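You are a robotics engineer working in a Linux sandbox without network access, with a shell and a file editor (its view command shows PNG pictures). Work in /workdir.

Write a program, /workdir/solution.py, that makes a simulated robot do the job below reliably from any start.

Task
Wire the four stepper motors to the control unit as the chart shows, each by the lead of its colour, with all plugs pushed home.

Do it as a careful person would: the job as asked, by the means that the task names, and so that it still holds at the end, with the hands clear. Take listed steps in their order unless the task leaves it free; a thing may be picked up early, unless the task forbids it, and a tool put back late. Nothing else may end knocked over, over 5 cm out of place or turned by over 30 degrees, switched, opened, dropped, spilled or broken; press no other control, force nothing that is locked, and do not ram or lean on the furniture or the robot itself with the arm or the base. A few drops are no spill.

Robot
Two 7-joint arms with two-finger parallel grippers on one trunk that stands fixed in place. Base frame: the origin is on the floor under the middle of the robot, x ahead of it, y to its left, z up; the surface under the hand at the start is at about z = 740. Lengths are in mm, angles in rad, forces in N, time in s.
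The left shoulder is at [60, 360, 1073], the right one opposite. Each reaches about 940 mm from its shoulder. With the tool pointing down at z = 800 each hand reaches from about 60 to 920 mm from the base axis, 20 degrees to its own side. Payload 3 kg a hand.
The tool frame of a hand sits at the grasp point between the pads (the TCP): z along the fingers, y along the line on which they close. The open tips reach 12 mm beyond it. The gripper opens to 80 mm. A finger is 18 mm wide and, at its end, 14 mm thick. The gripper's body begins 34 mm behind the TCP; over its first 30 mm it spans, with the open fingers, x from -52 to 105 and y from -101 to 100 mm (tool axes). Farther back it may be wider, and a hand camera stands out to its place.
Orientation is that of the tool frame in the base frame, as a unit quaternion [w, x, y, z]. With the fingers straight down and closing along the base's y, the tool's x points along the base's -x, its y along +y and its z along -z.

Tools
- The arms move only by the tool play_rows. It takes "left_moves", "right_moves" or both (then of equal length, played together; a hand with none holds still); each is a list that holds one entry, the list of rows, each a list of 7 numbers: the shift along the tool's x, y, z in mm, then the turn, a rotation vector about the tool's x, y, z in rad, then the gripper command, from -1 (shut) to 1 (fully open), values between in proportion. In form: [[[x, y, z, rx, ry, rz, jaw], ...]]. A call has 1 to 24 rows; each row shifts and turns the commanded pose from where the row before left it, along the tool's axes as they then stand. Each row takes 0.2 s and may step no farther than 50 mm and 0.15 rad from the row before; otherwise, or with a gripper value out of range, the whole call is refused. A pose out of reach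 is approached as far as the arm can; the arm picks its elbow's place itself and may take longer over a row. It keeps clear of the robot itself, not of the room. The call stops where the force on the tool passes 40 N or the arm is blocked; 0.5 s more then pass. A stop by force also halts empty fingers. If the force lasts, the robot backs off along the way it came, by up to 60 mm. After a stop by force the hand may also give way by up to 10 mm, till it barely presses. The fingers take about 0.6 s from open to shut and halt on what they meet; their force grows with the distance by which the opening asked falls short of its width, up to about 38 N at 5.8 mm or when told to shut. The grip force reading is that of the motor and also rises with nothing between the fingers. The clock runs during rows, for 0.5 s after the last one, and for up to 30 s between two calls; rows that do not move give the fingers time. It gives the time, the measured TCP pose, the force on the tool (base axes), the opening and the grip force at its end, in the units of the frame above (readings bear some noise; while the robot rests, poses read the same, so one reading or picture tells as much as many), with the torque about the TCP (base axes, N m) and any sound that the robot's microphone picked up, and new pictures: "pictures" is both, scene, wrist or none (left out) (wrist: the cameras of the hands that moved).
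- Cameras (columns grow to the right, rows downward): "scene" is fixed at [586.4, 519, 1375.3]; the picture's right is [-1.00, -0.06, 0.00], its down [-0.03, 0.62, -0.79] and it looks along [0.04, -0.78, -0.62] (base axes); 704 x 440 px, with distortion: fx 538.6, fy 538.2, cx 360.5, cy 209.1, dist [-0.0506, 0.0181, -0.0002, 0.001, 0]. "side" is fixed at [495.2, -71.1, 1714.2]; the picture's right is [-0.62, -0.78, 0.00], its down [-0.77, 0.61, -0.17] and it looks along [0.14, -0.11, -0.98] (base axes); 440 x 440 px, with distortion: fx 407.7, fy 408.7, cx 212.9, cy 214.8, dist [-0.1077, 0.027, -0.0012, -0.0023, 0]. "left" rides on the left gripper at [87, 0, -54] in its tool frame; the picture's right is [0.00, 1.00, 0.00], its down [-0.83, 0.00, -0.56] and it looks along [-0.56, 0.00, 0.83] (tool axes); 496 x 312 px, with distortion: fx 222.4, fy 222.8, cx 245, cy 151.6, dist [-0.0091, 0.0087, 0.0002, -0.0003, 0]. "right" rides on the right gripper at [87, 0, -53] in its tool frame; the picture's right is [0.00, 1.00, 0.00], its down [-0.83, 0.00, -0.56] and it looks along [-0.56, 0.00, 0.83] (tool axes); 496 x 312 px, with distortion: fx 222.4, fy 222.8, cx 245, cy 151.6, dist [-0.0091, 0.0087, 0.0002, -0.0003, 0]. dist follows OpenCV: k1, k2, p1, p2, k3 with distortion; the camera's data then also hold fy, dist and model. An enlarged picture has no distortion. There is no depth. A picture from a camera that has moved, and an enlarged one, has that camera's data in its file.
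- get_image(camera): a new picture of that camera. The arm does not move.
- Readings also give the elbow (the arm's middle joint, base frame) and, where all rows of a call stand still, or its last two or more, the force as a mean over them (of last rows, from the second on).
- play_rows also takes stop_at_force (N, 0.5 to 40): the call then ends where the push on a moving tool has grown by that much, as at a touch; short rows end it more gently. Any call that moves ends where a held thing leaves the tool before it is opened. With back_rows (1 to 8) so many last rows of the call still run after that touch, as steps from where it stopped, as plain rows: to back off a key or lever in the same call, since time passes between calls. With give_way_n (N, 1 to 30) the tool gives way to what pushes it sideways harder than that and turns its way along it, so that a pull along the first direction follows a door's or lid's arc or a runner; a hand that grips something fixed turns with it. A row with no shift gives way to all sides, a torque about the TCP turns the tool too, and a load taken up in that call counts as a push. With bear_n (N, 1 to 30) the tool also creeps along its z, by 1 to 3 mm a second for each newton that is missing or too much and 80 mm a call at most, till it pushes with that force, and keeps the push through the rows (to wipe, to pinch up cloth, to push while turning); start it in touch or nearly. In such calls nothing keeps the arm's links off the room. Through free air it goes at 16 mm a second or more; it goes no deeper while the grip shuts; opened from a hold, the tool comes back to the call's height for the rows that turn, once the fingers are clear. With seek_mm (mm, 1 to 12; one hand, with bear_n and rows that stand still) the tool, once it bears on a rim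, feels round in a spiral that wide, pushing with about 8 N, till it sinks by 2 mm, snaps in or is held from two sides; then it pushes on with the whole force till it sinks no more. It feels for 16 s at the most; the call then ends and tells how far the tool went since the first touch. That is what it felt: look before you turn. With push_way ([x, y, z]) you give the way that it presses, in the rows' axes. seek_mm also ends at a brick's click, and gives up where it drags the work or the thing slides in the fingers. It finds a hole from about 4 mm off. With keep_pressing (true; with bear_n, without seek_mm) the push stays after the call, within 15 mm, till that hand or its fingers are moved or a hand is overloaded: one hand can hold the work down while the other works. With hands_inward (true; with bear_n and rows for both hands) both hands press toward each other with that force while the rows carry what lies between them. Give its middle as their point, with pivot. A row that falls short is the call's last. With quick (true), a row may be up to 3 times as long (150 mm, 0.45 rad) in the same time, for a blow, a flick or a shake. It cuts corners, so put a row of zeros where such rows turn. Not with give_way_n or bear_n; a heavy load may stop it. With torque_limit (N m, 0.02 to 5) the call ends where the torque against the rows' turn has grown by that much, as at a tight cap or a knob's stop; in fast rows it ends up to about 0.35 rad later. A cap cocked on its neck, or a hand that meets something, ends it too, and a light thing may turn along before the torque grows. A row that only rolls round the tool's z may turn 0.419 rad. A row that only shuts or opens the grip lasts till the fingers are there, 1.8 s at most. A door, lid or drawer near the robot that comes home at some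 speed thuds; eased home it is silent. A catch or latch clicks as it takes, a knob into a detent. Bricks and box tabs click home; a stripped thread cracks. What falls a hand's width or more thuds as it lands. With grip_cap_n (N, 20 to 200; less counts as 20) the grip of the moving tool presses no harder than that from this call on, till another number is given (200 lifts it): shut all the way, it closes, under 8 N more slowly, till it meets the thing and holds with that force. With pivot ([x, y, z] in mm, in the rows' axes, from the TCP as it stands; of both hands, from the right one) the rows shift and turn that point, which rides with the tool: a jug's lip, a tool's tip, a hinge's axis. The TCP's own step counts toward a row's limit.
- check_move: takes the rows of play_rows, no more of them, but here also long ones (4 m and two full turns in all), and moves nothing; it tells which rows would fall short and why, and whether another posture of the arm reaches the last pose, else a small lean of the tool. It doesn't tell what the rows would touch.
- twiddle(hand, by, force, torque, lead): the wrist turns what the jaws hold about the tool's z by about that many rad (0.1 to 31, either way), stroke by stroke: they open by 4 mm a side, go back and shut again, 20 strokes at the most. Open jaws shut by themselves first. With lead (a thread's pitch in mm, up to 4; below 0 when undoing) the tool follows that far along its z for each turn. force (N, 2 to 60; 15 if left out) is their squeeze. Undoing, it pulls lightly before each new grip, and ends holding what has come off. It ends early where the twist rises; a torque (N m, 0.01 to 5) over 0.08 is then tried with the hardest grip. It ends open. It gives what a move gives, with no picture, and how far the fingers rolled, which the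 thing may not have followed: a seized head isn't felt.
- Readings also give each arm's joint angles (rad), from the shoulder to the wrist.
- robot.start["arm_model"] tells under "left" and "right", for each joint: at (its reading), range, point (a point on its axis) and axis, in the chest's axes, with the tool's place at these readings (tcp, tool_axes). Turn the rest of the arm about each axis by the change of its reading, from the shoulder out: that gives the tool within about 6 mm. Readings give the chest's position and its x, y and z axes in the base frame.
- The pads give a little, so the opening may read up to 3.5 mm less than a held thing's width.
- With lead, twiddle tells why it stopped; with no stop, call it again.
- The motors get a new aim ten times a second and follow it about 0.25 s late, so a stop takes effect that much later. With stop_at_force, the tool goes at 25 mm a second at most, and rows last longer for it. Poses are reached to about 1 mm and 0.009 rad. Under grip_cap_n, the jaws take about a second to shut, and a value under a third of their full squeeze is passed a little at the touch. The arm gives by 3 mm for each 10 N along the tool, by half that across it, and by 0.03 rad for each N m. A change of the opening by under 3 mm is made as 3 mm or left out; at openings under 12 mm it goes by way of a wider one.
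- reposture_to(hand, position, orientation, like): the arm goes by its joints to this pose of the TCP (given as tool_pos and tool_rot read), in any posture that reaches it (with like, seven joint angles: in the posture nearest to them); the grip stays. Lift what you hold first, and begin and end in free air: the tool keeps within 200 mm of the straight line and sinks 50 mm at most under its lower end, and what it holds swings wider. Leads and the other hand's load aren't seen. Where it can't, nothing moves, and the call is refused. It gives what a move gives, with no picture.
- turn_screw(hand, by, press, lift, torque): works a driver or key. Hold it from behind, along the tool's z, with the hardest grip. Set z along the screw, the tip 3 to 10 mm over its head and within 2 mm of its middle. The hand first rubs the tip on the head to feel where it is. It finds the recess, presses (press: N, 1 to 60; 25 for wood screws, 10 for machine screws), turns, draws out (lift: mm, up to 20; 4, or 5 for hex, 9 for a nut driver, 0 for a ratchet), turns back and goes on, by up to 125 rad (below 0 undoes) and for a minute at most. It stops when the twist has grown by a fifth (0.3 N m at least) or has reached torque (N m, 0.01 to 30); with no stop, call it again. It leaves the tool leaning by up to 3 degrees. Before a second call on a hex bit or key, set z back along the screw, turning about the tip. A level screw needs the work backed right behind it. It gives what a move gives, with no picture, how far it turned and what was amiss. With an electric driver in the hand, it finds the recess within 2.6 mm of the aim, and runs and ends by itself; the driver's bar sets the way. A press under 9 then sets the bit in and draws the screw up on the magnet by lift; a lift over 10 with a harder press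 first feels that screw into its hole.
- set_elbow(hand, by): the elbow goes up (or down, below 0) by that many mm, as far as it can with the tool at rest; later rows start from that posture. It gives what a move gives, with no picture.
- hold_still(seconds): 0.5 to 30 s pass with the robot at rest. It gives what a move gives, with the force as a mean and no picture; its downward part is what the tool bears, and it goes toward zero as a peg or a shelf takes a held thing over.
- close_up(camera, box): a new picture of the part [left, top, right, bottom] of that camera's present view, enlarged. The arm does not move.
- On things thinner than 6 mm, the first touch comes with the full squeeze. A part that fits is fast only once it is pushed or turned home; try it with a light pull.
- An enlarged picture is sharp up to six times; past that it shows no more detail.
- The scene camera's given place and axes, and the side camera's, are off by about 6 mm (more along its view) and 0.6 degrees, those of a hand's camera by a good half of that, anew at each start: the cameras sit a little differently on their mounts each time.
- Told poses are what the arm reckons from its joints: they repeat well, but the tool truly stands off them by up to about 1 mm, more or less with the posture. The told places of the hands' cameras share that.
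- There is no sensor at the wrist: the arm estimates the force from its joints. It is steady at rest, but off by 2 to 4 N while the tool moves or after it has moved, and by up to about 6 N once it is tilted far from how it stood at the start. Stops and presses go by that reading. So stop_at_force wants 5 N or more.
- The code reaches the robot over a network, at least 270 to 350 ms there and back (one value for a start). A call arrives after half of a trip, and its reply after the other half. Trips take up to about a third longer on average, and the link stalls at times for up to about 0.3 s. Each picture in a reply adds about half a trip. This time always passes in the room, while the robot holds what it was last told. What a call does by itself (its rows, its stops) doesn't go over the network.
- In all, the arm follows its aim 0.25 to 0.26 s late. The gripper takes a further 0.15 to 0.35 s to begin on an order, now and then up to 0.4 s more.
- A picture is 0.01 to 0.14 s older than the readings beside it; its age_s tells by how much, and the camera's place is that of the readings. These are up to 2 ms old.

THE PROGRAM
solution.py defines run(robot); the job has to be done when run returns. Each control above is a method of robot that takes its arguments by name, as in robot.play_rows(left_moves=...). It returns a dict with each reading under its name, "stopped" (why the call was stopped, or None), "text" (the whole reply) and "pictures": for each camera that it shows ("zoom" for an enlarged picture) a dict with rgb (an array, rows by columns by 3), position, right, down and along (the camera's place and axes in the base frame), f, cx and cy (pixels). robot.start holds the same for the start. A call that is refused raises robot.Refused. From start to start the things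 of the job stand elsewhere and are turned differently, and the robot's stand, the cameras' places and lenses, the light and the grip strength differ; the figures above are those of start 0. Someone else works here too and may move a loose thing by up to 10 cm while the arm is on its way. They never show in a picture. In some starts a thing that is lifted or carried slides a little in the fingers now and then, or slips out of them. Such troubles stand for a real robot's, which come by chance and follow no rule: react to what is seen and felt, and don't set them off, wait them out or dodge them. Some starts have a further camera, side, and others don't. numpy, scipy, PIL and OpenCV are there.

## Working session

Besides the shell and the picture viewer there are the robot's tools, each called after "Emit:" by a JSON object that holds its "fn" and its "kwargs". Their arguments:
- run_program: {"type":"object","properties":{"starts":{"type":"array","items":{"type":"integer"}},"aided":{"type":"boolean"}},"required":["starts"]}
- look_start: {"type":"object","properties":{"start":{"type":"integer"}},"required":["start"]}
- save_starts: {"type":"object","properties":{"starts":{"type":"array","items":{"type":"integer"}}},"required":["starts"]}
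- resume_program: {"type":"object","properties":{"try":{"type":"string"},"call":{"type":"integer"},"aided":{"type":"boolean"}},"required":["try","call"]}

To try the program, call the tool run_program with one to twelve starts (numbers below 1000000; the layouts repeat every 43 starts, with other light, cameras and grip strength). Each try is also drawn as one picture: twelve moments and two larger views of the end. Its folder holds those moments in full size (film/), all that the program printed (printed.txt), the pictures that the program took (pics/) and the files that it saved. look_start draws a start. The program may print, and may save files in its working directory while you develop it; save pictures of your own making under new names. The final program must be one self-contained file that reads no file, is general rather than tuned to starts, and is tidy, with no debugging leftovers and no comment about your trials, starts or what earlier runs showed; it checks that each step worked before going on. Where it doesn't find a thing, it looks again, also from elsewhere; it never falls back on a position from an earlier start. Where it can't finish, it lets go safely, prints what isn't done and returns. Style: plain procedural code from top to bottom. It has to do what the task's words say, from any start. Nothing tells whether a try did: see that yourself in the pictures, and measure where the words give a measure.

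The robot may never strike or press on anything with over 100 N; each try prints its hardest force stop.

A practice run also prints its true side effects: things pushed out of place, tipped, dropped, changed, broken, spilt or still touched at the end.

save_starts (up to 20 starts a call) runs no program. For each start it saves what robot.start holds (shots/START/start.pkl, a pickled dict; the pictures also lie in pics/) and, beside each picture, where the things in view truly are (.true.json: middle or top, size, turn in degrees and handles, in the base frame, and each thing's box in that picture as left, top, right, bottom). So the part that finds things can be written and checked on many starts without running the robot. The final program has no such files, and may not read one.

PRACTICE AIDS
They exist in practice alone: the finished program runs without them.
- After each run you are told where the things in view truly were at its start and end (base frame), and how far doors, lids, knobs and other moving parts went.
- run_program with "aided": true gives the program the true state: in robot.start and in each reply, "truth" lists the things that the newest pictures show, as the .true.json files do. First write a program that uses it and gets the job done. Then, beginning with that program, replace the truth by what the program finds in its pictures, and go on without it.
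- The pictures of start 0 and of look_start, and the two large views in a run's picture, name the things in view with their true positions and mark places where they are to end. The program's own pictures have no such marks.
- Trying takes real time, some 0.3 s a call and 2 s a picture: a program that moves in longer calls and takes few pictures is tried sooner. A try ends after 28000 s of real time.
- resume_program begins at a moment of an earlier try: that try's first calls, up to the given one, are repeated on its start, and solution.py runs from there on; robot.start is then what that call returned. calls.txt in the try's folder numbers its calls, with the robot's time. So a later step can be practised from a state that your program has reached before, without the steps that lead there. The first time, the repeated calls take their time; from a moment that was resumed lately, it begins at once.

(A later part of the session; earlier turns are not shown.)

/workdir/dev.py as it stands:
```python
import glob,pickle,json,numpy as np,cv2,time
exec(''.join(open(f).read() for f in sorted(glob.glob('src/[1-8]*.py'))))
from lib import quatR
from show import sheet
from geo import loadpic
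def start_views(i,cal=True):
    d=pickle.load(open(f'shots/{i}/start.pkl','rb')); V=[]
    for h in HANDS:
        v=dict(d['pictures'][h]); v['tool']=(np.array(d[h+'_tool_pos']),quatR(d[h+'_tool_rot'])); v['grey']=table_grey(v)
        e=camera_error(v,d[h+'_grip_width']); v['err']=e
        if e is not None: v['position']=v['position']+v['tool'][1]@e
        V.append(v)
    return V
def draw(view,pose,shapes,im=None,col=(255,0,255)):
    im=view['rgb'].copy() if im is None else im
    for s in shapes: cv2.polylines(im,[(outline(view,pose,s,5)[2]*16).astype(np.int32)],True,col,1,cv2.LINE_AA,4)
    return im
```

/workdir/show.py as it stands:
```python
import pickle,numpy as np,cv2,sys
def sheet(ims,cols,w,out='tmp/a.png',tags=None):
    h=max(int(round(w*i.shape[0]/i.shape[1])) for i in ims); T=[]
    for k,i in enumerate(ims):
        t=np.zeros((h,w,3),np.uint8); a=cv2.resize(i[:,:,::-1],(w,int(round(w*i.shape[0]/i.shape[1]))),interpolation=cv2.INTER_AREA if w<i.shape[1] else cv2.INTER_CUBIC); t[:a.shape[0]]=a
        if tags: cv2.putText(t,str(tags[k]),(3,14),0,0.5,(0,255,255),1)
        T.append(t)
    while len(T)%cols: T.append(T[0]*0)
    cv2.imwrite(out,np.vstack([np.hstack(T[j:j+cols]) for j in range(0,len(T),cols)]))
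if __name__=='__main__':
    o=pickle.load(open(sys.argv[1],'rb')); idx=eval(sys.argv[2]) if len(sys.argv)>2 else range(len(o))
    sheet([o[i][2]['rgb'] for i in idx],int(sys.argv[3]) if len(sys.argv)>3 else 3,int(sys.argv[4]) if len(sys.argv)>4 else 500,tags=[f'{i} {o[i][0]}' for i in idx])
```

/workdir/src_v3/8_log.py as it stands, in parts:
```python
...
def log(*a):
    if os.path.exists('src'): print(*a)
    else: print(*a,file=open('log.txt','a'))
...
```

```bash
cd /workdir && cat > pushes.py <<'E'
import sys,glob,re
for run in sys.argv[1:]:
  for d in sorted(glob.glob('runs/%s_start*'%run)):
    print('##',d); cur=None
    for l in open(d+'/log.txt'):
        l=l.rstrip()
        if l.startswith('DO plug'):
            if cur and 'enter' in cur: print(cur)
            w=l.split(); cur='%s %s %s'%(w[2][0],w[3],w[4][0])
        elif l.startswith('DO'):
            if cur and 'enter' in cur: print(cur)
            cur=None
        elif cur is not None:
            s=re.sub(r'\s+',' ',l.strip()).replace('[ ','[')
            if s.startswith('enter'): cur+=' | '+s.replace('True','T').replace('False','F')
            elif s.startswith('seek'): cur+=' | '+s[:s.index(']')+1]
            elif s.startswith('push'): cur+=' | '+s[5:].replace('True','T').replace('False','F')
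            elif s.startswith('seated'): cur+=' | '+s
    if cur and 'enter' in cur: print(cur)
E
python3 pushes.py 019 | cut -c1-330
```

```text
## runs/019_start11
r X l | enter [-13.6 0.2 0.1] T -8.6 [-6.6 -1.2 0.2] | 4.0 T T [-0.6 0. -0.1] [-26.2 4. 6.4] | seated [-0.2 0. 0.1] (-2 150 40|1 -2 -0) 0.81
y E r | enter [-13.6 0.1 0.6] T -7.9 [-1.7 -0.5 -1.4] | 4.0 T T [0.6 -0.6 -0.7] [-16.9 -0.1 2.7] | seated [1.4 0.3 -0.5] (3 -150 40|2 -1 1) 0.81
g M2 r | enter [-14. 0.3 0.4] T -8.4 [-3. 0.1 0.7] | 4.0 T T [0.3 0.4 -0.3] [-19.2 -2.9 5.6] | seated [0. 0.5 -0.3] (-0 22 40|0 0 -1) 1.0
g Y r | enter [-13.6 0.1 0.3] T -7.9 [-1.6 -0.2 -2. ] | 4.0 T T [1.3 0.2 -0.6] [-12.9 0.1 2.6] | seated [2. 0.4 -0.2] (5 -220 40|-0 -2 -0) 0.8
b M3 r | enter [-13.9 -0.8 -0.2] T -8.1 [-4.4 1.9 2. ] | 4.0 T T [-0.1 0.4 -0.3] [-22.3 -0.9 6.6] | seated [0.2 0.5 -0.3] (1 -22 40|0 -0 -0) 1.0
b Z l | enter [-14.5 0.4 -0.2] F -15.0 [0.8 -2.1 -0.3] | seek [-9.5 -0.2 0.4] | enter [-13.5 0.3 0.1] F -12.3 [-0.3 -2.8 2.2] | seek [-7.7 0.1 1.1] | 4.0 T T [-3.3 -0. 1.1] [-26.2 3.3 7. ] | seated [-3.1 0.1 0.8] (-3 220 40|1 -1 0) 1.0
b Z l | enter [-13.3 0.4 -0.3] T -8.2 [-6.9 -1.3 0.8] | 4.0 T T [-1.3 0.2 0.5] [-22. 0.4 5. ] | seated [-1.2 0.3 0.4] (-3 220 40|-0 -2 -0) 0.81
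r M1 r | enter [-13.8 0.2 0.4] T -8.9 [-6.7 -0.9 2.4] | 4.0 T T [-0.8 0.4 -0.1] [-21.7 -5.4 4.3] | seated [-0.7 0.5 0.1] (-1 66 40|0 1 -0) 1.0
y M4 r | enter [-13.8 0.1 0.2] T -8.7 [-3.6 1.5 2.1] | 4.0 T T [-0.6 -1.1 0. ] [-20.7 -2.9 7.4] | seated [0. 0.2 -0. ] (1 -66 40|2 1 1) 1.0 | seated [-0.6 -0. -0.2] (-2 150 40|1 -0 -0) 1.0 | seated [-1.6 0.1 0.1] (-3 220 40|2 -0 -0) 1.0 | seated [1.7 0.2 -0. ] (5 -220 40|-1 -3 0) 0.79 | seated [1.6 0.2 -0.6] (3 -150 40|2 -2 1) 0
## runs/019_start12
y E r | enter [-14.2 -0.9 0.4] T -7.7 [-0.7 0.5 1. ] | 4.0 T T [1.7 0.2 -0.7] [-11.4 -0.9 2.6] | seated [1.5 0.5 -0.3] (4 -149 39|0 -1 -0) 0.81
g M2 r | enter [-13.8 0.6 -0.1] T -8.6 [-5.8 -3. 2.2] | 4.0 T T [0.6 -1.2 -0.5] [-21.6 -8.2 5.6] | seated [0.9 -0. -0.8] (3 23 39|1 -0 0) 1.0
g Y r | enter [-13.4 0.5 -0.8] T -7.1 [-1.6 0.3 -1. ] | 4.0 T T [1.7 0.1 -0.6] [-12.3 -1.7 1.8] | seated [1.6 -0. -0.4] (4 -219 39|-0 -0 -0) 1.0
r X l | enter [-13.8 0.1 0.4] T -7.3 [-1.6 -1.7 -0.4] | 4.0 T T [1.6 -0.1 -0.3] [-8.8 -1.7 0.9] | seated [1.2 0.1 -0.3] (2 151 39|0 -1 -1) 0.81
b M3 r | enter [-13.7 0.1 0. ] T -8.3 [-3. 0.1 -1.4] | 4.0 T T [0.2 -0.2 -0.5] [-16. -5.6 3.4] | seated [0.5 0.2 -0.2] (3 -21 39|0 -0 -0) 1.0
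b Z l | enter [-13.3 0.1 -0.1] T -7.2 [-0.4 -2. 0.9] | 4.0 T T [1.2 0.1 -0. ] [-8.4 -1.9 2.2] | seated [1.1 0.2 -0.6] (1 221 38|0 0 0) 1.0
r M1 l | enter [-14.3 -0.2 -0.3] T -7.9 [0.8 -2.5 0.5] | 4.0 T F [-1.2 -1.3 0.1] [-19.8 2.8 5.3] | 7.0 T F [-0.9 -1.3 0.1] [-30.4 5.5 7.7] | 10.0 F T [0.5 -1.3 0.1] [-3.7 -2. 1.9] | seated [0.2 0.1 -0.1] (2 67 39|2 1 1) 1.0
y M4 r | enter [-13.9 -0.3 -0.7] F -8.6 [1.4 -1. 1.5] | seek [-4.3 -0.6 -0.2] | 4.0 T T [0.4 -0.7 -0.4] [-12.3 -3.4 5.5] | seated [0.7 0.3 -0.4] (3 -65 39|1 1 -0) 1.0 | seated [0.2 -0.3 -0. ] (2 66 39|2 1 1) 1.0 | seated [1.3 0.2 -0.5] (2 151 39|-0 -1 -1) 1.0 | seated [1.3 0.2 -0.5] (1 221 38|0 0 -0) 1.0 | seated [1.7 -0.2 -0.5]
## runs/019_start14
y E r | enter [-13.9 -0.1 0.4] T -7.9 [-2.1 0.1 -1. ] | 4.0 T T [0.4 0.2 -0.2] [-17.4 -0.8 3.5] | seated [1.3 -0.2 -0.4] (1 -149 40|-0 -1 -0) 1.0
b M3 l | enter [-14.3 -0.1 -0. ] T -8.7 [-4.4 -1.4 0. ] | 4.0 T T [-0.3 -0.6 0.2] [-26.3 6.7 6. ] | seated [-0.2 -0.8 0.4] (1 -21 40|-0 -0 -0) 1.0
g M2 r | enter [-13.2 -0.5 -0.1] T -8.1 [-4.1 -0.5 -1.8] | 4.0 T T [0.1 0.4 -0.3] [-17.3 -2.3 2.8] | seated [0.7 0. -0.6] (2 23 39|0 -0 -0) 1.0
g Y r | enter [-13.5 -0.1 0.4] T -7.9 [-5.2 -0.7 -1.2] | 4.0 T T [-0.1 0.2 0. ] [-18.4 -0.3 0.8] | seated [0.6 -0.1 -0.2] (0 -218 40|-0 0 -0) 1.0
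r X l | enter [-13.6 0. -0.3] T -7.8 [-3.2 -1. 0.6] | 4.0 T T [1. -1. -0.6] [-13.5 -0.7 1.5] | seated [1.5 -0.4 -0.4] (2 152 40|1 -1 0) 0.92
b Z l | enter [-13.9 0.2 -0.4] T -6.7 [-3. -2. 1.3] | 4.0 T T [1.5 -0.4 -0.5] [-9.4 -1.8 2.4] | seated [1.3 -0.3 -0.5] (2 222 40|0 -0 0) 1.0
y M4 r | enter [-13.2 0.5 0.7] T -8.2 [-6. -0.6 -0.5] | 4.0 T T [-0.3 0.5 -0. ] [-20.5 -5.1 3.1] | seated [0.1 0.3 -0.1] (1 -64 39|0 0 -0) 1.0
r M1 l | enter [-13.2 0.4 0.1] T -8.7 [-3.9 -2.2 0.6] | 4.0 T T [-0. -1.1 0.2] [-21.4 2.8 5.2] | seated [-0.3 -0.2 0.2] (0 68 40|2 1 1) 1.0 | seated [-0.1 -0.6 -0. ] (1 -20 40|-0 -0 -0) 0.99 | seated [-0.2 -0.3 -0. ] (0 68 40|2 1 1) 1.0 | seated [1.3 -0.3 -0.6] (1 152 40|-0 -1 0) 0.81 | seated [1.3 -0.1 -0.6] (2 222 40|0 -0 0) 1
## runs/019_start22
r X l | enter [-13.1 -0.3 -0.6] T -7.6 [-1.3 1.8 0.3] | 4.0 T T [1.2 -0.4 0.2] [-14.5 4.2 4.5] | seated [1.7 0.1 -0.5] (4 149 39|0 0 0) 1.0
y E r | enter [-13.6 -0.2 0.2] T -7.7 [-2.6 1. 1.4] | 4.0 T T [0.6 0.2 -0.1] [-13.9 -1.2 4.7] | seated [0.3 0. -0.3] (1 -149 38|-0 1 0) 1.0
g M2 r | enter [-13.6 0.5 -0.1] T -7.5 [-2.3 1.1 1. ] | 4.0 T T [0.8 0.4 0. ] [-14.2 -2.2 4.1] | seated [0.2 0.3 0. ] (2 22 38|0 1 -0) 1.0
g Y r | enter [-13.3 0. -0.3] F -9.9 [0.4 0.4 0. ] | seek [-4.2 0.3 0.4] | 4.0 T T [0.1 0.4 0.5] [-13.1 -1. 2.3] | seated [-0. 0.2 -0.1] (0 -219 38|-1 -1 -0) 1.0
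b Z l | enter [-13.6 -0.3 -0.6] F -8.8 [-0.3 2.1 2.5] | seek [-3.5 0.1 0.5] | 4.0 T T [0.9 -0.2 0.5] [-12.8 2. 4.4] | seated [1.5 0.3 0.3] (5 219 40|-1 -0 0) 0.78
b M3 r | enter [-14. 0.2 0.2] T -8.1 [-2.4 0.8 -0.3] | 4.0 T T [0.4 0.4 0.1] [-16.8 -2.1 1.7] | seated [-0.4 0.1 0.2] (1 -22 38|-0 1 -0) 0.99
r M1 l | enter [-13.5 0.4 0.2] F -9.5 [-1.7 3.7 1.8] | seek [-5.1 -0.8 1. ] | 4.0 T F [-2.1 -0.5 1.1] [-25.1 8.3 7.2] | 7.0 T F [-1.6 -0.5 1. ] [-34.4 10.4 9.6] | 10.0 F F [-1.7 -0.5 1.1] [-8.6 4.9 3.3] | seated [-1.7 0.5 0.5] (1 66 39|-4 3 -0) 0.99
y M4 r | enter [-14. 0.3 0.6] T -8.7 [-2.9 0.7 -1.7] | 4.0 T T [0.5 0.3 -0.1] [-19.3 -2.6 3.9] | seated [0.1 0.1 0.1] (1 -66 38|-0 1 -0) 1.0
## runs/019_start27
y E r | enter [-13.2 -0.4 -0.1] T -8.2 [-4.7 -0.6 0.8] | 4.0 T T [0.2 0. 0.1] [-19.5 -2.9 5.7] | seated [0.6 -0.1 -0.4] (0 -149 39|0 -0 -0) 1.0
b Z l | enter [-13.2 0.3 -0.3] F -10.1 [0.9 0. -0.3] | seek [-1.4 -0.6 0.2] | seated [-1.1 -0.2 -0.1] (-0 221 39|-0 1 0) 1.0
r X l | enter [-14. 0.5 -0.2] T -8.1 [-3. -1.3 2.9] | 4.0 T T [0.5 -0.8 0.2] [-15.6 -0.2 5.7] | seated [1.2 -0.4 -0.3] (2 151 39|-0 0 0) 1.0
b M3 l | enter [-13.9 0.6 0.2] T -8.3 [-5. 0.4 1.5] | 4.0 T T [-0.5 -0.5 0.1] [-20.9 4.5 4.8] | seated [-0.4 -0.5 -0.1] (0 -21 39|-0 0 0) 1.0
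g M2 r | enter [-12.9 -0.2 0.3] T -7.6 [-5.3 0.7 1.5] | 4.0 T T [0.2 0.4 -0.3] [-16.2 -3.9 5.9] | seated [0.3 -0.2 -0.3] (1 23 39|0 0 -0) 1.0
g Y r | enter [-13.6 -0.3 0.5] T -7.8 [-3.6 -1. 1.8] | 4.0 T T [0.1 0.4 -0.1] [-18.8 -2.5 5.3] | seated [0.5 -0.1 -0.3] (0 -219 39|0 0 0) 1.0
y M4 r | enter [-13.5 0.6 0.7] T -8.5 [-5.8 -2.6 -0.1] | 4.0 T T [-0.4 0.2 -0.1] [-20.5 -6. 6.5] | seated [-0.2 -0.2 -0.2] (0 -65 39|0 1 0) 1.0
r M1 l | enter [-13.4 0.1 -0.1] F -10.0 [1.9 0. 0.2] | seek [-5.2 -0.2 1. ] | 4.0 T T [-1.3 -0.4 0.9] [-18.9 3.8 5.8] | seated [-1.1 0.1 0.6] (-0 68 40|-3 3 -1) 1.0 | seated [-0.5 -0.3 -0.3] (-0 -21 39|-1 -0 0) 1.0 | seated [-1. -0. 0.4] (-0 67 39|-2 3 -1) 1.0 | seated [0.8 -0.4 -0.3] (1 151 39|-0 -0 0) 1.0 | seated [-1.1 -0.5 -
## runs/019_start28
r X l | enter [-13.5 0.5 0.1] T -7.4 [-3.4 -0.9 -1.4] | 4.0 T T [1.4 -0.6 -0.9] [-11.5 0.6 -1. ] | seated [2. -0.3 -0.3] (4 150 40|0 -2 0) 0.81
g M2 r | enter [-13.5 -0.1 0.5] T -7.9 [-3.4 0. -0.3] | 4.0 T T [0.6 0.2 -0.5] [-16.5 -3.1 3.3] | seated [0.3 -0.2 -0.1] (2 23 39|-0 0 0) 1.0
g Y r | enter [-13.2 0.3 0. ] T -8.3 [-5.1 -0.1 1.3] | 4.0 T T [-0.9 0. 0.2] [-19.7 0.1 4.4] | seated [-0.7 -0. 0.1] (-1 -218 39|0 0 -0) 1.0
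y E r | enter [-13.1 0.4 0.2] T -7.0 [-2. 0.4 0.1] | 4.0 T T [0.3 -0.2 -0.2] [-14.6 -0.1 3.8] | seated [0.3 -0.3 -0.4] (-1 -148 39|0 -0 0) 1.0
b M3 l | enter [-13.4 -0.2 0.3] T -8.5 [-2.9 0.4 0.7] | 4.0 T T [-0.3 -0.3 -0.3] [-23.7 8.2 5. ] | seated [0.1 -0.2 -0.1] (1 -22 40|-0 0 -0) 1.0
b Z l | enter [-13.5 0.2 -0.3] T -7.7 [-1.3 -2.4 -1.6] | 4.0 T T [0.6 -0.2 -0.7] [-12.8 -1.4 2.2] | seated [2.3 -0.1 -0.1] (5 221 40|0 -2 0) 0.79
y M4 r | enter [-13.7 0.3 -0.2] T -7.9 [-4.2 0. 0.5] | 4.0 T T [-0.4 -0. -0.2] [-17.3 -2.1 2.6] | seated [-0.5 -0.5 0.1] (0 -65 40|-0 1 -0) 1.0
r M1 l | enter [-13.2 -0.4 -0.1] T -8.0 [-2.6 0.7 0.1] | 4.0 T T [0.2 -0.3 -0.5] [-16.9 4.9 4. ] | seated [0.4 -0.3 -0.2] (2 66 40|0 1 0) 1.0 | seated [0.1 0.2 -0.3] (1 -21 40|-2 -0 -0) 1.0 | seated [0.2 -0.1 -0. ] (2 67 40|0 1 0) 1.0 | seated [1.6 -0.1 -0.4] (4 151 40|-2 -3 -0) 0.8 | seated [2.3 -0.4 -0.2] (5 220 40|1 -2 0) 0.8
## runs/019_start29
r X l | enter [-14. -0.3 -0.3] T -7.5 [-2.5 -0.2 -2. ] | 4.0 T T [0.9 -0.4 -0.7] [-10.1 0. -0.3] | seated [1.4 -0.2 -0.6] (2 149 39|-0 0 -0) 1.0
g M2 r | enter [-13.1 0.1 0.2] T -8.2 [-1.5 -1.2 -3.6] | 4.0 T T [0.5 0.2 -0.2] [-15.2 -4. 2.8] | seated [0.5 -0.3 -0.2] (1 21 39|-0 0 -0) 1.0
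g Y r | enter [-13.4 -0.5 -0.5] F -9.6 [-3.2 -1.2 1.8] | seek [-5.1 -0.1 -0.1] | 4.0 T T [0. 0.2 -0.3] [-17. -2.6 4.1] | seated [0.2 -0. -0.4] (-1 -221 39|-0 -0 -0) 1.0
y E r | enter [-13.6 -0.2 -0.9] F -9.2 [-0.4 -0.6 -1.3] | seek [-4. 0.3 0.4] | 4.0 T T [-0.4 0.5 0.4] [-16.9 -3. 2.6] | seated [-0.1 0.1 -0.2] (-1 -151 39|-0 3 -0) 1.0
b M3 l | enter [-13.6 0.1 -0.5] F -9.9 [0.3 1.2 0.6] | seek [-5.8 -0.4 0.2] | 4.0 T T [-0.8 -0.7 -0.1] [-22.9 10. 6.9] | seated [-0.5 -0.5 0.2] (0 -23 39|1 1 0) 1.0
b Z l | enter [-13.5 -0.6 -0.3] T -7.4 [-4.1 0.3 0.7] | 4.0 T T [0.8 -0.4 0. ] [-15.5 1.7 3.8] | seated [1.1 -0.5 0.1] (3 219 39|-0 -0 0) 1.0
y M4 r | enter [-13.6 0.2 -0.3] F -9.7 [0.2 0. -1.8] | seek [-0.2 -0.1 -0.3] | seated [-0.5 -0.4 -0. ] (-1 -67 39|0 -0 0) 1.0
r M1 l | enter [-13.7 0.3 -0.1] T -7.6 [-3.3 0.7 0.3] | 4.0 T T [0. -0.5 -0.5] [-15.3 2. 4.3] | seated [-0.1 -0.4 -0.1] (1 65 39|0 1 0) 1.0 | seated [-0.8 -0.3 0.2] (0 -23 39|-2 0 0) 1.0 | seated [-0.1 -0.4 -0.3] (1 65 39|0 1 0) 1.0 | seated [1.2 -0.1 -0.6] (2 150 39|-1 -0 -0) 1.0 | seated [1. -0.3 -0.1] (3 220 39|-0 -0 0) 1.0 |
## runs/019_start30
y E r | enter [-13.7 0. -0.1] T -8.1 [-2.9 0.3 1.2] | 4.0 T T [0.4 0.3 -0.2] [-15.2 -1. 6.7] | seated [0.8 0.3 -0.7] (0 -150 39|-0 0 0) 1.0
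b Z l | enter [-13.4 -0. 0.4] F -9.3 [-1.4 -1.6 0.5] | seek [-4.5 -0.5 -0.3] | 4.0 T T [-0.1 -0.1 -0.1] [-13.7 2.5 3. ] | seated [0.2 -0.3 0.2] (0 221 39|1 -0 0) 0.98
r X l | enter [-13.5 -0.1 -0.7] T -7.5 [-0.9 -2. -2.4] | 4.0 T T [0.8 -0.3 -0.4] [-14.4 -1. 3.4] | seated [0.6 -0.4 -0.7] (0 151 38|0 1 -0) 1.0
g M2 r | enter [-13.6 -0. 0.3] T -8.2 [-4.9 -2.1 0.6] | 4.0 T T [0. 0.5 0.1] [-16.5 -5.2 2.3] | seated [0.3 0.5 -0.3] (1 22 39|-0 -0 1) 1.0
g Y r | enter [-13.9 -0.1 -0.3] T -7.8 [-4.8 0.1 2.4] | 4.0 T T [0.5 0.3 0.1] [-15.2 -2. 4.1] | seated [0.7 0.5 -0.5] (0 -220 38|-0 0 0) 1.0
b M3 l | enter [-13.1 0.1 0.5] T -8.0 [-6.7 1.5 0.3] | 4.0 T T [-1. -0.6 0.1] [-35. 10.5 5. ] | seated [-0.8 -0.3 0.3] (-0 -21 39|-0 0 0) 0.99
r M1 l | enter [-13.4 -0.3 0.4] T -8.3 [-5.7 -1.2 1.2] | 4.0 T T [-0.2 -0.6 0.1] [-20.1 0.6 3. ] | seated [0.1 -0.2 0.1] (0 67 38|0 0 0) 1.0
y M4 r | enter [-14.3 -0.1 -0.1] T -7.8 [-4.6 -0.9 0.9] | 4.0 T T [0.1 0. -0.1] [-14.7 -2.1 4.2] | seated [0.3 0.5 -0.3] (0 -66 39|0 1 0) 1.0 | seated [-0.9 -0.5 0.3] (-0 -21 39|-0 0 0) 1.0 | seated [0.2 -0.1 -0.2] (0 67 38|0 0 0) 1.0 | seated [0.9 -0.5 -0.7] (0 150 38|0 0 -0) 1.0 | seated [0.3 -0.3 -0. ] (0 221 38|1 -1 0) 1.0 |
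## runs/019_start31
r X l | enter [-13.1 -0.3 0.1] T -7.2 [-4.2 1.4 0.8] | 4.0 T T [0.8 0.1 -0.2] [-15.7 3.4 4.7] | seated [1.1 -0.1 -0.3] (1 148 39|0 -0 -0) 1.0
b M3 l | enter [-13.4 0.4 -0.2] F -9.3 [-0.6 1.2 -0.4] | seek [-4.9 -0.5 0.4] | 4.0 T T [-0.6 -0.6 0.2] [-23.6 10.6 6.5] | seated [-0.5 -0.1 -0.1] (0 -24 39|1 1 0) 1.0
b Z l | enter [-13.6 0.5 -0.2] T -7.8 [-5.1 1.9 1.2] | 4.0 T T [-0.1 -0.1 -0.1] [-16.9 0. 4.1] | seated [0.2 -0. -0.2] (0 219 39|0 0 0) 1.0
g M2 r | enter [-13.8 0. -0.1] T -8.2 [-6.5 0. 0. ] | 4.0 T T [-0. 0.5 0. ] [-20. -5.6 3.8] | seated [-0. 0.5 0. ] (1 20 40|0 -0 0) 1.0
g Y r | enter [-13. -0.1 0.7] T -7.3 [-2.7 -0.9 0.1] | 4.0 T T [1.3 0.7 -0.5] [-12.9 -1.8 2.5] | seated [1.5 0.4 -0.5] (2 -222 40|0 -1 -0) 1.0
y E r | enter [-13.2 0.3 0. ] T -8.2 [-3.1 -1.5 -0.6] | 4.0 T T [0.9 0.4 -0.1] [-14. -3.2 1. ] | seated [0.8 0.2 -0.1] (2 -152 40|-0 0 -0) 1.0
r M1 l | enter [-13.6 0.7 0.2] T -8.1 [-6.2 1.6 3.3] | 4.0 T T [-0.2 -0.6 -0.1] [-19.2 3.9 4.6] | seated [-0.6 -0.2 0.1] (0 64 40|0 1 -0) 1.0
y M4 r | enter [-13.7 -0.2 0.3] T -7.3 [-4.8 0. -1. ] | 4.0 T T [0.5 0.5 -0.2] [-15.9 -0.7 3.1] | seated [-0.1 0.3 -0.1] (1 -68 40|-0 1 -0) 1.0 | seated [-0.5 0.1 -0. ] (0 -23 39|-1 -0 0) 0.98 | seated [-0.5 -0.2 0.1] (0 64 40|0 1 -0) 1.0 | seated [0.7 -0.1 -0.6] (0 148 39|-0 -0 -0) 1.0 | seated [0.2 -0.1 -0.4] (-0 219 39|1 -0 -
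## runs/019_start5
r X l | enter [-13.3 -0.5 -0.5] T -7.9 [-7. -0.3 4.8] | 4.0 T T [0.2 -0. 0.2] [-18.3 3. 6. ] | seated [-0.1 -0. -0.1] (-2 150 39|0 0 1) 1.0
b Z l | enter [-13.6 -0.2 -0.3] T -9.0 [-6. 2.9 3.8] | 4.0 T T [-2. 0.3 0.4] [-28.7 3.5 7.8] | seated [-2.1 -0.1 0. ] (-3 220 39|1 -1 0) 1.0
b M3 r | enter [-13.4 -0.2 -0. ] T -8.0 [-6.6 -1.2 1.1] | 4.0 T T [-0.2 0.4 -0.2] [-19.9 -1.7 3.1] | seated [-0.1 0.1 -0.1] (1 -22 40|-0 0 -0) 1.0
g M2 r | enter [-13.5 -0.1 -0.7] F -9.5 [-2.8 0.2 0.1] | seek [-4.7 0.2 -0.6] | 4.0 T T [0.3 0.2 -0.5] [-15.9 -2.8 5.6] | seated [0.5 0.2 -0.4] (1 22 40|0 -0 -0) 1.0
y E r | enter [-13.1 -0.2 -0.4] T -7.5 [-3.6 -1.1 -2.6] | 4.0 T T [1.3 0.4 -0.8] [-13.9 0.2 3.2] | seated [1.9 0.3 -0.2] (4 -150 41|-0 -2 -0) 0.79
g Y r | enter [-13.5 -0.3 -0.4] T -7.1 [-2.4 0.8 -1. ] | 4.0 T T [0.8 -0.1 -0.6] [-10.3 1.5 0.3] | seated [1.3 -0.1 -0.5] (4 -220 40|0 -0 -0) 1.0
r M1 l | enter [-13.3 0.9 -0.4] T -8.3 [-5.6 -0.2 3.5] | 4.0 T T [-0.1 -0.4 0.5] [-20.3 4.7 7.9] | seated [-0.7 -0.1 0.2] (-1 66 39|1 1 -0) 1.0
y M4 r | enter [-13. 0.2 -0.2] T -7.9 [-6.2 2.6 -0.6] | 4.0 T T [1. 0.5 -0.6] [-17.5 -1.7 2.6] | seated [1.1 0.4 -0.3] (3 -66 40|0 0 -1) 1.0 | seated [-0.5 -0.2 0.1] (-0 66 39|1 1 -0) 1.0 | seated [0. -0.1 -0.2] (-1 150 39|1 -0 1) 1.0 | seated [-1.9 -0.3 -0.3] (-2 220 38|2 -0 0) 1.0 | seated [0.8 0.2 -0.6] (4 -220 40|-1 -0 0) 1.
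```

```bash
cd /workdir && awk '/^== 7 /,/^== 9 /' runs/019_start31/log.txt | cut -c1-420; echo ------; awk '/^== 12 /,/^== 14 /' runs/019_start12/log.txt | cut -c1-300; echo -----;  awk '/^== 1 /,/^== 3 /' runs/019_start27/log.txt | cut -c1-300; cat t5.py
```

```text
== 7 t 404.5 X M3 Z M2 Y
   grip yellow E (-153 -93 6|124 1 3) 10.0 9.8 19.8
   drag yellow E 4.8 None
DO plug yellow E right 19.8 
  see ['0.95 0.93', '0.69 0.29'] (-151 -96 7|124 1 -1)
  grasp 8.5 (-142 -108 14|124 -10 0)
  STOP 427.4 stopped in row 4 (right hand): the force on the tool passed its limit at 40 N (the readings are from after the stop); the commanded pose is now the measured one [('right', [0.073, 0.745, 0.276, 1.861, -0.054, 0.606, -1.831], [642.3, -135.6, 765.5])]
  down [ 0.7  0.  10.5] [-1.5 -1.1  0.8] stopped in row 4 (right hand): the force on the tool passed 
  shut 21.7 0.1
== 8 t 442.9 X M3 Z M2 Y
   grip yellow E (-172 -74 7|116 -1 -3) 10.0 42.4 82.7
   drag yellow E 9.4 (11, 270, 50, -35, 10.0, '(-123 -103 6|116 0 0)')
DO drag yellow E right 24.7 (11, 270, 50, -35, 10.0, '(-123 -103 6|116 0 0)')
  cable [ 2.  -0.2  0. ] 0.79
  down [ 0.3 -0.3  1.5] [-0.3 -1.   3.5] 
  pinch 2.6
  dragged 2.6 [-0.9  0.2  1.2] None
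== 9 t 484.4 X M3 Z M2 Y
------
== 12 t 657.5 E M2 Y X M3 Z M1
   grip yellow M4 (-125 -76 7|81 -3 2) 90.0 0.5 90.5
DO plug yellow M4 right 90.5 
  see ['1.00 1.00', '0.50 0.75'] (-124 -75 6|81 -0 -0)
  grasp 0.0 (-126 -90 13|81 -11 0)
  down [ 0.6 -0.6 -0.2] [0.8 0.7 0.5] 
  shut 15.2 43.7
  held [-13.1   0.1  10.3] [-0.1 11.7  0. ] 0.87 1.0
  socket [ 0.9  1.  -0.5] 0.71
  held [-16.8  -0.1  13.9] [-0.5 11.6 -1.3] 0.62 0.0
== 13 t 711.8 E M2 Y X M3 Z M1
   grip yellow M4 (-94 -40 10|43 -9 10) 90.0 10.8 100.8
   drag yellow M4 4.9 (7, 270, 50, -35, 10.0, '(-97 -72 6|49 0 0)')
DO drag yellow M4 right 91.2 (7, 270, 50, -35, 10.0, '(-97 -72 6|49 0 0)')
  cable [ 0.8 -0.6  0. ] 0.94
  down [0.7 0.1 0.9] [-0.5 -0.7  0.8] 
  pinch 2.1
  dragged 2.1 [ 0.5 -0.4 -0.2] None
== 14 t 751.8 E M2 Y X M3 Z M1
-----
== 1 t 76.7 E
   grip green Y (-46 -58 6|101 2 -2) 12.0 inf inf
   drag green Y 28.2 (14, 90, 50, 35, 10.0, '(-64 3 6|100 0 0)')
   grip blue Z (-54 38 5|-72 -0 0) 12.0 6.1 18.1
   grip green M2 (-91 -67 6|101 2 -2) 16.0 7.7 35.7
   grip blue M3 (-98 24 5|-71 2 2) 16.0 2.6 18.6
DO plug blue Z left 18.1 
  see ['1.00 1.00', '0.35 0.61'] (-52 39 5|-72 -0 -0)
  grasp 6.0 (-59 55 14|-50 -24 0)
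  down [-0.1  0.2 -0.1] [1.9 0.2 1.6] 
  shut 15.3 39.1
  held [-13.2   0.1  14.7] [-1.8 24.2  0.7] 0.68 0.0
== 2 t 130.6 E
   grip green Y (-46 -58 6|101 2 -3) 12.0 inf inf
   drag green Y 28.3 (14, 90, 50, 35, 10.0, '(-64 3 6|100 0 0)')
   grip blue Z (-101 32 19|-65 2 -3) 12.0 0.3 12.3
DO plug blue Z left 12.3 
  see ['0.94 1.00', '0.61 0.19'] (-99 33 20|-67 -4 0)
  grasp 1.4 (-105 48 26|-67 -15 0)
  down [-0.   0.   0.2] [ 1.3 -0.8 -0.4] 
  shut 15.2 39.1
  held [-13.    0.1  10.4] [-0.3 11.6  0.1] 0.77 0.0
  socket [ 0.   1.4 -0.8] 1.0
  held [-12.7  -0.1  10.4] [-0.4 11.9 -0.4] 0.92 0.0
  enter [-13.2   0.3  -0.3] False -10.1 [ 0.9  0.  -0.3]
  seek [-1.4 -0.6  0.2] chest axes: [[1.0, 0.0, 0.0], [0.0, 1.0, 0.0], [0.0, 0.0, 1.0]]
heard: snap
stopped in row 2 (left hand): it sank and bears again, or is held from two sides; the commanded pose is now the measured one
  seated [-1.1 -0.2 -0.1] (-0 221 39|-0 1 0) 1.0
== 3 t 198.1 E Z
# t5.py RUN start:step... : replan offline with the present code (rereads the scene), draws the plan
from t4 import *
import os,dev
V='-v' in sys.argv
if not V: dev.log=lambda *a:None
ims=[];tags=[]
for f in [a for a in sys.argv[1:] if a[0]!='-']:
    if '/' not in f: run=f; continue
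    run,f=f.split('/'); cache='tmp/c_%s_%s.pkl'%(run,f)
    if os.path.exists(cache) and '-r' not in sys.argv: job,sc,im=pickle.load(open(cache,'rb'))
    else:
        job,sc=load(run,f); job.setdefault('tried',[]); sc=read_scene(job,sc['views']); im=top(job,sc); del sc['views']; pickle.dump((job,sc,im),open(cache,'wb'))
    t=time.time(); st=choose_step(job,sc); d=st and '%s %s %s %.0f'%('drag' if 'path' in st else 'plug',st.get('socket'),st['hand'][0],st['cost'])
    print(run,f,'%.0fs'%(time.time()-t),d,st and st.get('log',''),sc['covered'] or '')
    px=lambda z:np.int32(np.stack([380-z.imag,20-z.real],-1))
    if st and 'path' in st:
        st.setdefault('shape',np.zeros(2,complex)); cv2.polylines(im,[px(st['shape'])],False,(255,255,255),1); cv2.polylines(im,[px(st['shape'][:2])],False,(255,255,255),5)
        cv2.polylines(im,[px(flat(job,np.array([p[0] for p in st['path']])))],False,(255,0,255),2)
    if st: cv2.polylines(im,[px(flat(job,to_base(st['tool'],[[0,-22,0],[0,22,0]])))],False,(0,255,255),2)
    ims.append(im); tags.append('%s %s'%(f,d))
sheet(ims,2 if len(ims)<5 else 3,780 if len(ims)<5 else 540,tags=tags)
```

```bash
cd /workdir && OMP_NUM_THREADS=1 python3 t4.py 019 31:7 31:8 12:12 12:13 27:1 27:2
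```

```text
(no output)
```

View /workdir/tmp/a.png

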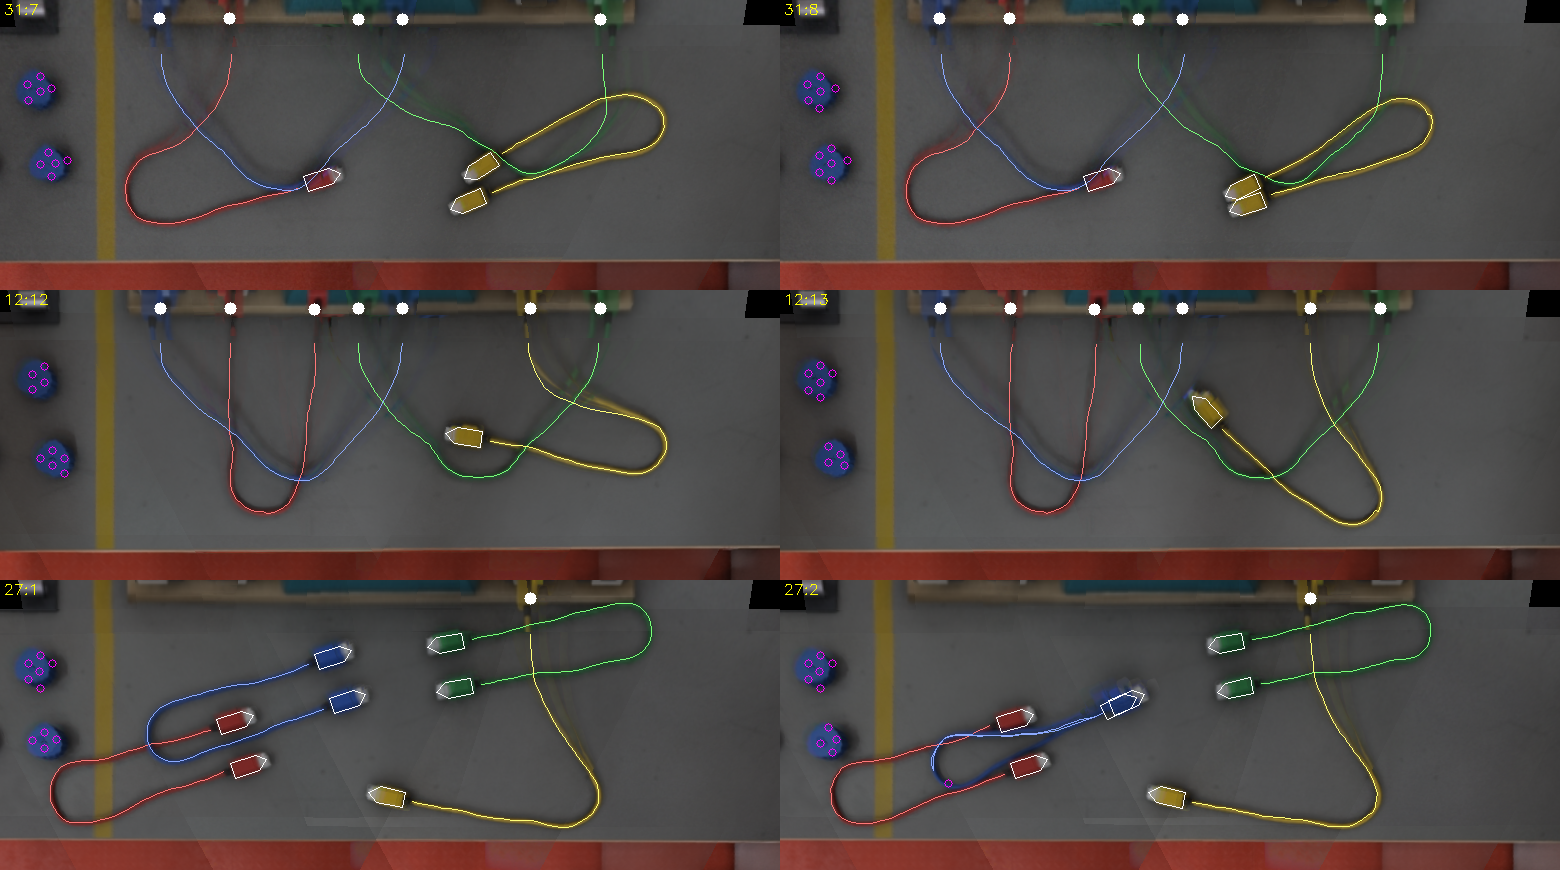

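```bash
cd /workdir && cat dev.py | head -40; ls runs/019_start27/pics | grep zoom | head -12; grep -n close_up runs/019_start27/calls.txt | head -12; grep close_up runs/019_start12/calls.txt | awk '$2>655 && $2<715'; ls runs/019_start12/pics | grep zoom | tail -22 | tr '\n' ' '
```

```text
import glob,pickle,json,numpy as np,cv2,time
exec(''.join(open(f).read() for f in sorted(glob.glob('src/[1-8]*.py'))))
from lib import quatR
from show import sheet
from geo import loadpic
def start_views(i,cal=True):
    d=pickle.load(open(f'shots/{i}/start.pkl','rb')); V=[]
    for h in HANDS:
        v=dict(d['pictures'][h]); v['tool']=(np.array(d[h+'_tool_pos']),quatR(d[h+'_tool_rot'])); v['grey']=table_grey(v)
        e=camera_error(v,d[h+'_grip_width']); v['err']=e
        if e is not None: v['position']=v['position']+v['tool'][1]@e
        V.append(v)
    return V
def draw(view,pose,shapes,im=None,col=(255,0,255)):
    im=view['rgb'].copy() if im is None else im
    for s in shapes: cv2.polylines(im,[(outline(view,pose,s,5)[2]*16).astype(np.int32)],True,col,1,cv2.LINE_AA,4)
    return im
021_zoom.json
021_zoom.png
028_zoom.json
028_zoom.png
033_zoom.json
033_zoom.png
042_zoom.json
042_zoom.png
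061_zoom.json
061_zoom.png
068_zoom.json
068_zoom.png
17:17 34.9 s close_up
23:23 45.8 s close_up
27:27 52.7 s close_up
34:34 65.9 s close_up
49:49 97.7 s close_up
55:55 108.4 s close_up
73:73 149.8 s close_up
79:79 160.0 s close_up
82:82 165.9 s close_up
88:88 187.1 s close_up
102:102 217.5 s close_up
108:108 228.2 s close_up
348 672.5 s close_up
354 683.1 s close_up
358 690.6 s close_up
450_zoom.json 450_zoom.png 453_zoom.json 453_zoom.png 462_zoom.json 462_zoom.png 467_zoom.json 467_zoom.png 471_zoom.json 471_zoom.png 476_zoom.json 476_zoom.png 482_zoom.json 482_zoom.png 486_zoom.json 486_zoom.png 490_zoom.json 490_zoom.png 494_zoom.json 494_zoom.png 498_zoom.json 498_zoom.png 
```

```bash
cd /workdir && cat show.py | head -30; python3 - <<'E'
from show import sheet
import glob,cv2,numpy as np
from PIL import Image
def zs(run): return sorted(glob.glob('runs/%s/pics/*zoom.png'%run))
def calls(run): return [l.split() for l in open('runs/%s/calls.txt'%run) if 'close_up' in l]
out=[];tags=[]
for run,want in (('019_start27',(49,55,79,82)),('019_start12',(354,358))):
    Z=zs(run); C=calls(run); print(len(Z),len(C))
    for z,c in zip(Z,C):
        if int(c[0]) in want: out.append(np.array(Image.open(z).convert('RGB'))); tags.append(z[5:]); print(z,out[-1].shape)
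sheet(out,3,520,tags=tags)
E
```

```text
import pickle,numpy as np,cv2,sys
def sheet(ims,cols,w,out='tmp/a.png',tags=None):
    h=max(int(round(w*i.shape[0]/i.shape[1])) for i in ims); T=[]
    for k,i in enumerate(ims):
        t=np.zeros((h,w,3),np.uint8); a=cv2.resize(i[:,:,::-1],(w,int(round(w*i.shape[0]/i.shape[1]))),interpolation=cv2.INTER_AREA if w<i.shape[1] else cv2.INTER_CUBIC); t[:a.shape[0]]=a
        if tags: cv2.putText(t,str(tags[k]),(3,14),0,0.5,(0,255,255),1)
        T.append(t)
    while len(T)%cols: T.append(T[0]*0)
    cv2.imwrite(out,np.vstack([np.hstack(T[j:j+cols]) for j in range(0,len(T),cols)]))
if __name__=='__main__':
    o=pickle.load(open(sys.argv[1],'rb')); idx=eval(sys.argv[2]) if len(sys.argv)>2 else range(len(o))
    sheet([o[i][2]['rgb'] for i in idx],int(sys.argv[3]) if len(sys.argv)>3 else 3,int(sys.argv[4]) if len(sys.argv)>4 else 500,tags=[f'{i} {o[i][0]}' for i in idx])
44 44
runs/019_start27/pics/061_zoom.png (312, 496, 3)
runs/019_start27/pics/068_zoom.png (312, 496, 3)
runs/019_start27/pics/098_zoom.png (312, 496, 3)
runs/019_start27/pics/102_zoom.png (312, 496, 3)
51 51
runs/019_start12/pics/398_zoom.png (312, 496, 3)
runs/019_start12/pics/402_zoom.png (312, 496, 3)
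```

View /workdir/tmp/a.png

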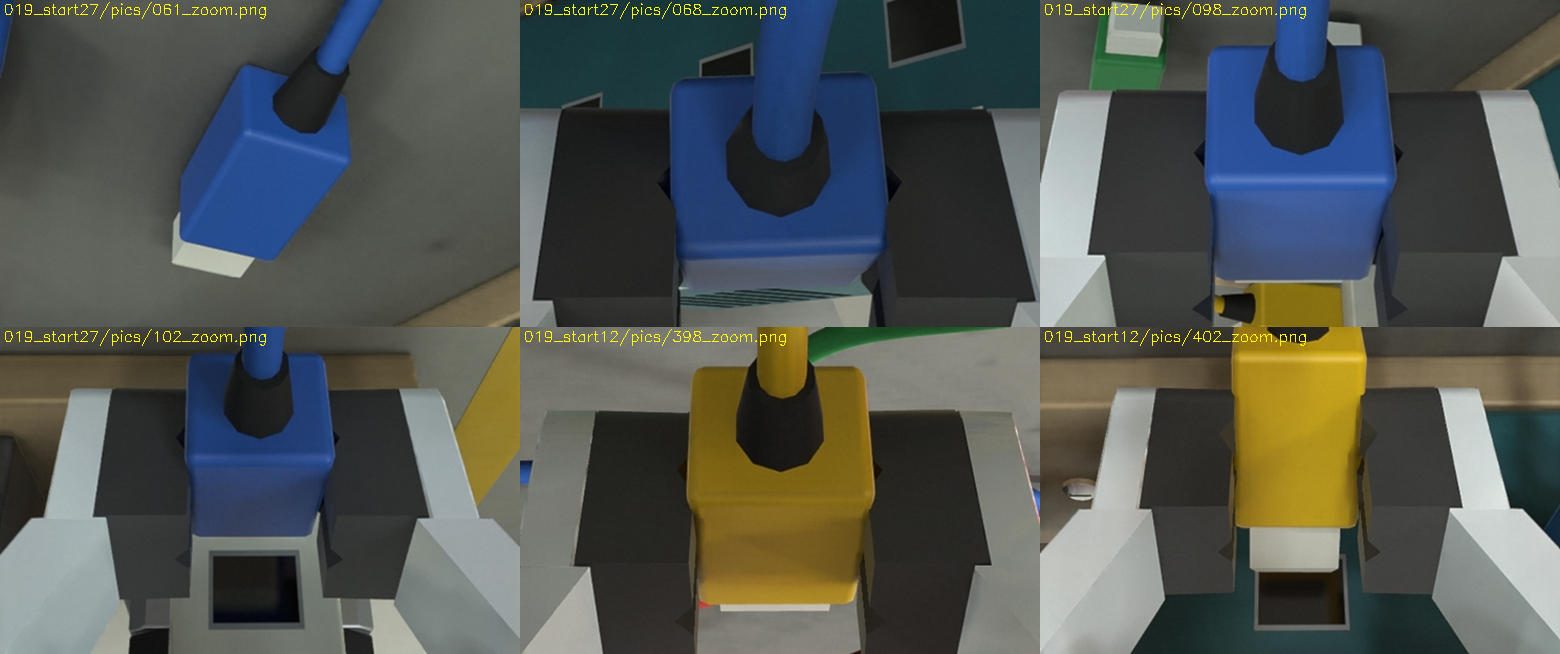

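```bash
cd /workdir
cat geo.py | sed -n 1,40p | grep -n -A8 "def loadpic"; grep -h "  held" runs/019_start*/log.txt runs/015_start*/log.txt | awk '{print $(NF-1), $NF}' | sort -n | awk '{printf "%s/%s ", $1,$2} END{print NR}' | cut -c1-1500; grep -h "  socket" runs/019_start*/log.txt runs/015_start*/log.txt | awk '{print $NF}' | sort -n | head -30 | tr '\n' ' '
```

```text
17:def loadpic(path):
18-    c={k:(np.array(v) if isinstance(v,list) else v) for k,v in json.load(open(path+'.json')).items()}
19-    c['rgb']=cv2.imread(path+'.png')[:,:,::-1].copy(); return c
20-def warp(c,O,U,V,nu,nv):
21-    g=np.asarray(O,float)+np.arange(nu)[None,:,None]*np.asarray(U,float)+np.arange(nv)[:,None,None]*np.asarray(V,float)
22-    uv=project(c,g).astype(np.float32); return cv2.remap(c['rgb'],uv[...,0],uv[...,1],cv2.INTER_CUBIC)
0.62/0.0 0.62/1.0 0.67/0.95 0.68/0.0 0.68/1.0 0.68/1.0 0.68/1.0 0.69/1.0 0.7/1.0 0.7/1.0 0.72/0.0 0.72/0.0 0.72/0.94 0.72/1.0 0.73/1.0 0.73/1.0 0.73/1.0 0.74/0.89 0.74/0.91 0.75/1.0 0.75/1.0 0.76/0.0 0.76/0.0 0.76/0.0 0.76/0.0 0.76/1.0 0.76/1.0 0.76/1.0 0.77/0.0 0.77/0.0 0.77/0.83 0.77/0.94 0.77/1.0 0.77/1.0 0.77/1.0 0.77/1.0 0.78/0.0 0.78/0.89 0.78/0.89 0.78/0.89 0.78/1.0 0.78/1.0 0.79/0.0 0.79/0.88 0.79/0.94 0.79/1.0 0.79/1.0 0.79/1.0 0.79/1.0 0.79/1.0 0.79/1.0 0.79/1.0 0.79/1.0 0.79/1.0 0.79/1.0 0.79/1.0 0.79/1.0 0.8/0.0 0.8/1.0 0.8/1.0 0.8/1.0 0.8/1.0 0.8/1.0 0.8/1.0 0.8/1.0 0.8/1.0 0.8/1.0 0.8/1.0 0.81/0.0 0.81/0.0 0.81/0.0 0.81/0.44 0.81/0.55 0.81/0.56 0.81/0.83 0.81/0.94 0.81/1.0 0.81/1.0 0.81/1.0 0.81/1.0 0.81/1.0 0.81/1.0 0.81/1.0 0.81/1.0 0.81/1.0 0.81/1.0 0.81/1.0 0.81/1.0 0.81/1.0 0.82/0.0 0.82/0.0 0.82/0.0 0.82/0.89 0.82/1.0 0.82/1.0 0.82/1.0 0.82/1.0 0.82/1.0 0.82/1.0 0.82/1.0 0.82/1.0 0.82/1.0 0.82/1.0 0.82/1.0 0.82/1.0 0.82/1.0 0.82/1.0 0.82/1.0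 0.82/1.0 0.82/1.0 0.82/1.0 0.82/1.0 0.83/0.0 0.83/0.22 0.83/0.28 0.83/0.33 0.83/1.0 0.83/1.0 0.83/1.0 0.83/1.0 0.83/1.0 0.83/1.0 0.83/1.0 0.83/1.0 0.83/1.0 0.83/1.0 0.83/1.0 0.83/1.0 0.84/0.0 0.84/0.0 0.84/0.0 0.84/0.0 0.84/0.0 0.84/0.22 0.84/0.28 0.84/1.0 0.84/1.0 0.84/1.0 0.84/1.0 0.84/1.0 0.84/1.0 0.84/1.0 0.84/1.0 0.84/1.0 0.84/1.0 0.84/1.0 0.84/1.0 0.84/1.0 0.84/1.0 0.84/1.0 0.84/1.0 0.84/1.0 0.84/1.0 0.84/1.0 0.84/1.0 0.84/1.0 0.84/1.0 0.84/1.0 0.85/0.0 0.85/0.0 0.85/0.0 0.85/0.0 0.85/0.0 0.85/0.0 0.85/0.69 0.85/
0.52 0.54 0.58 0.67 0.71 0.71 0.71 0.71 0.75 0.75 0.75 0.75 0.75 0.75 0.77 0.83 0.85 0.85 0.88 0.88 0.9 0.98 1.0 1.0 1.0 1.0 1.0 1.0 1.0 1.0 
```

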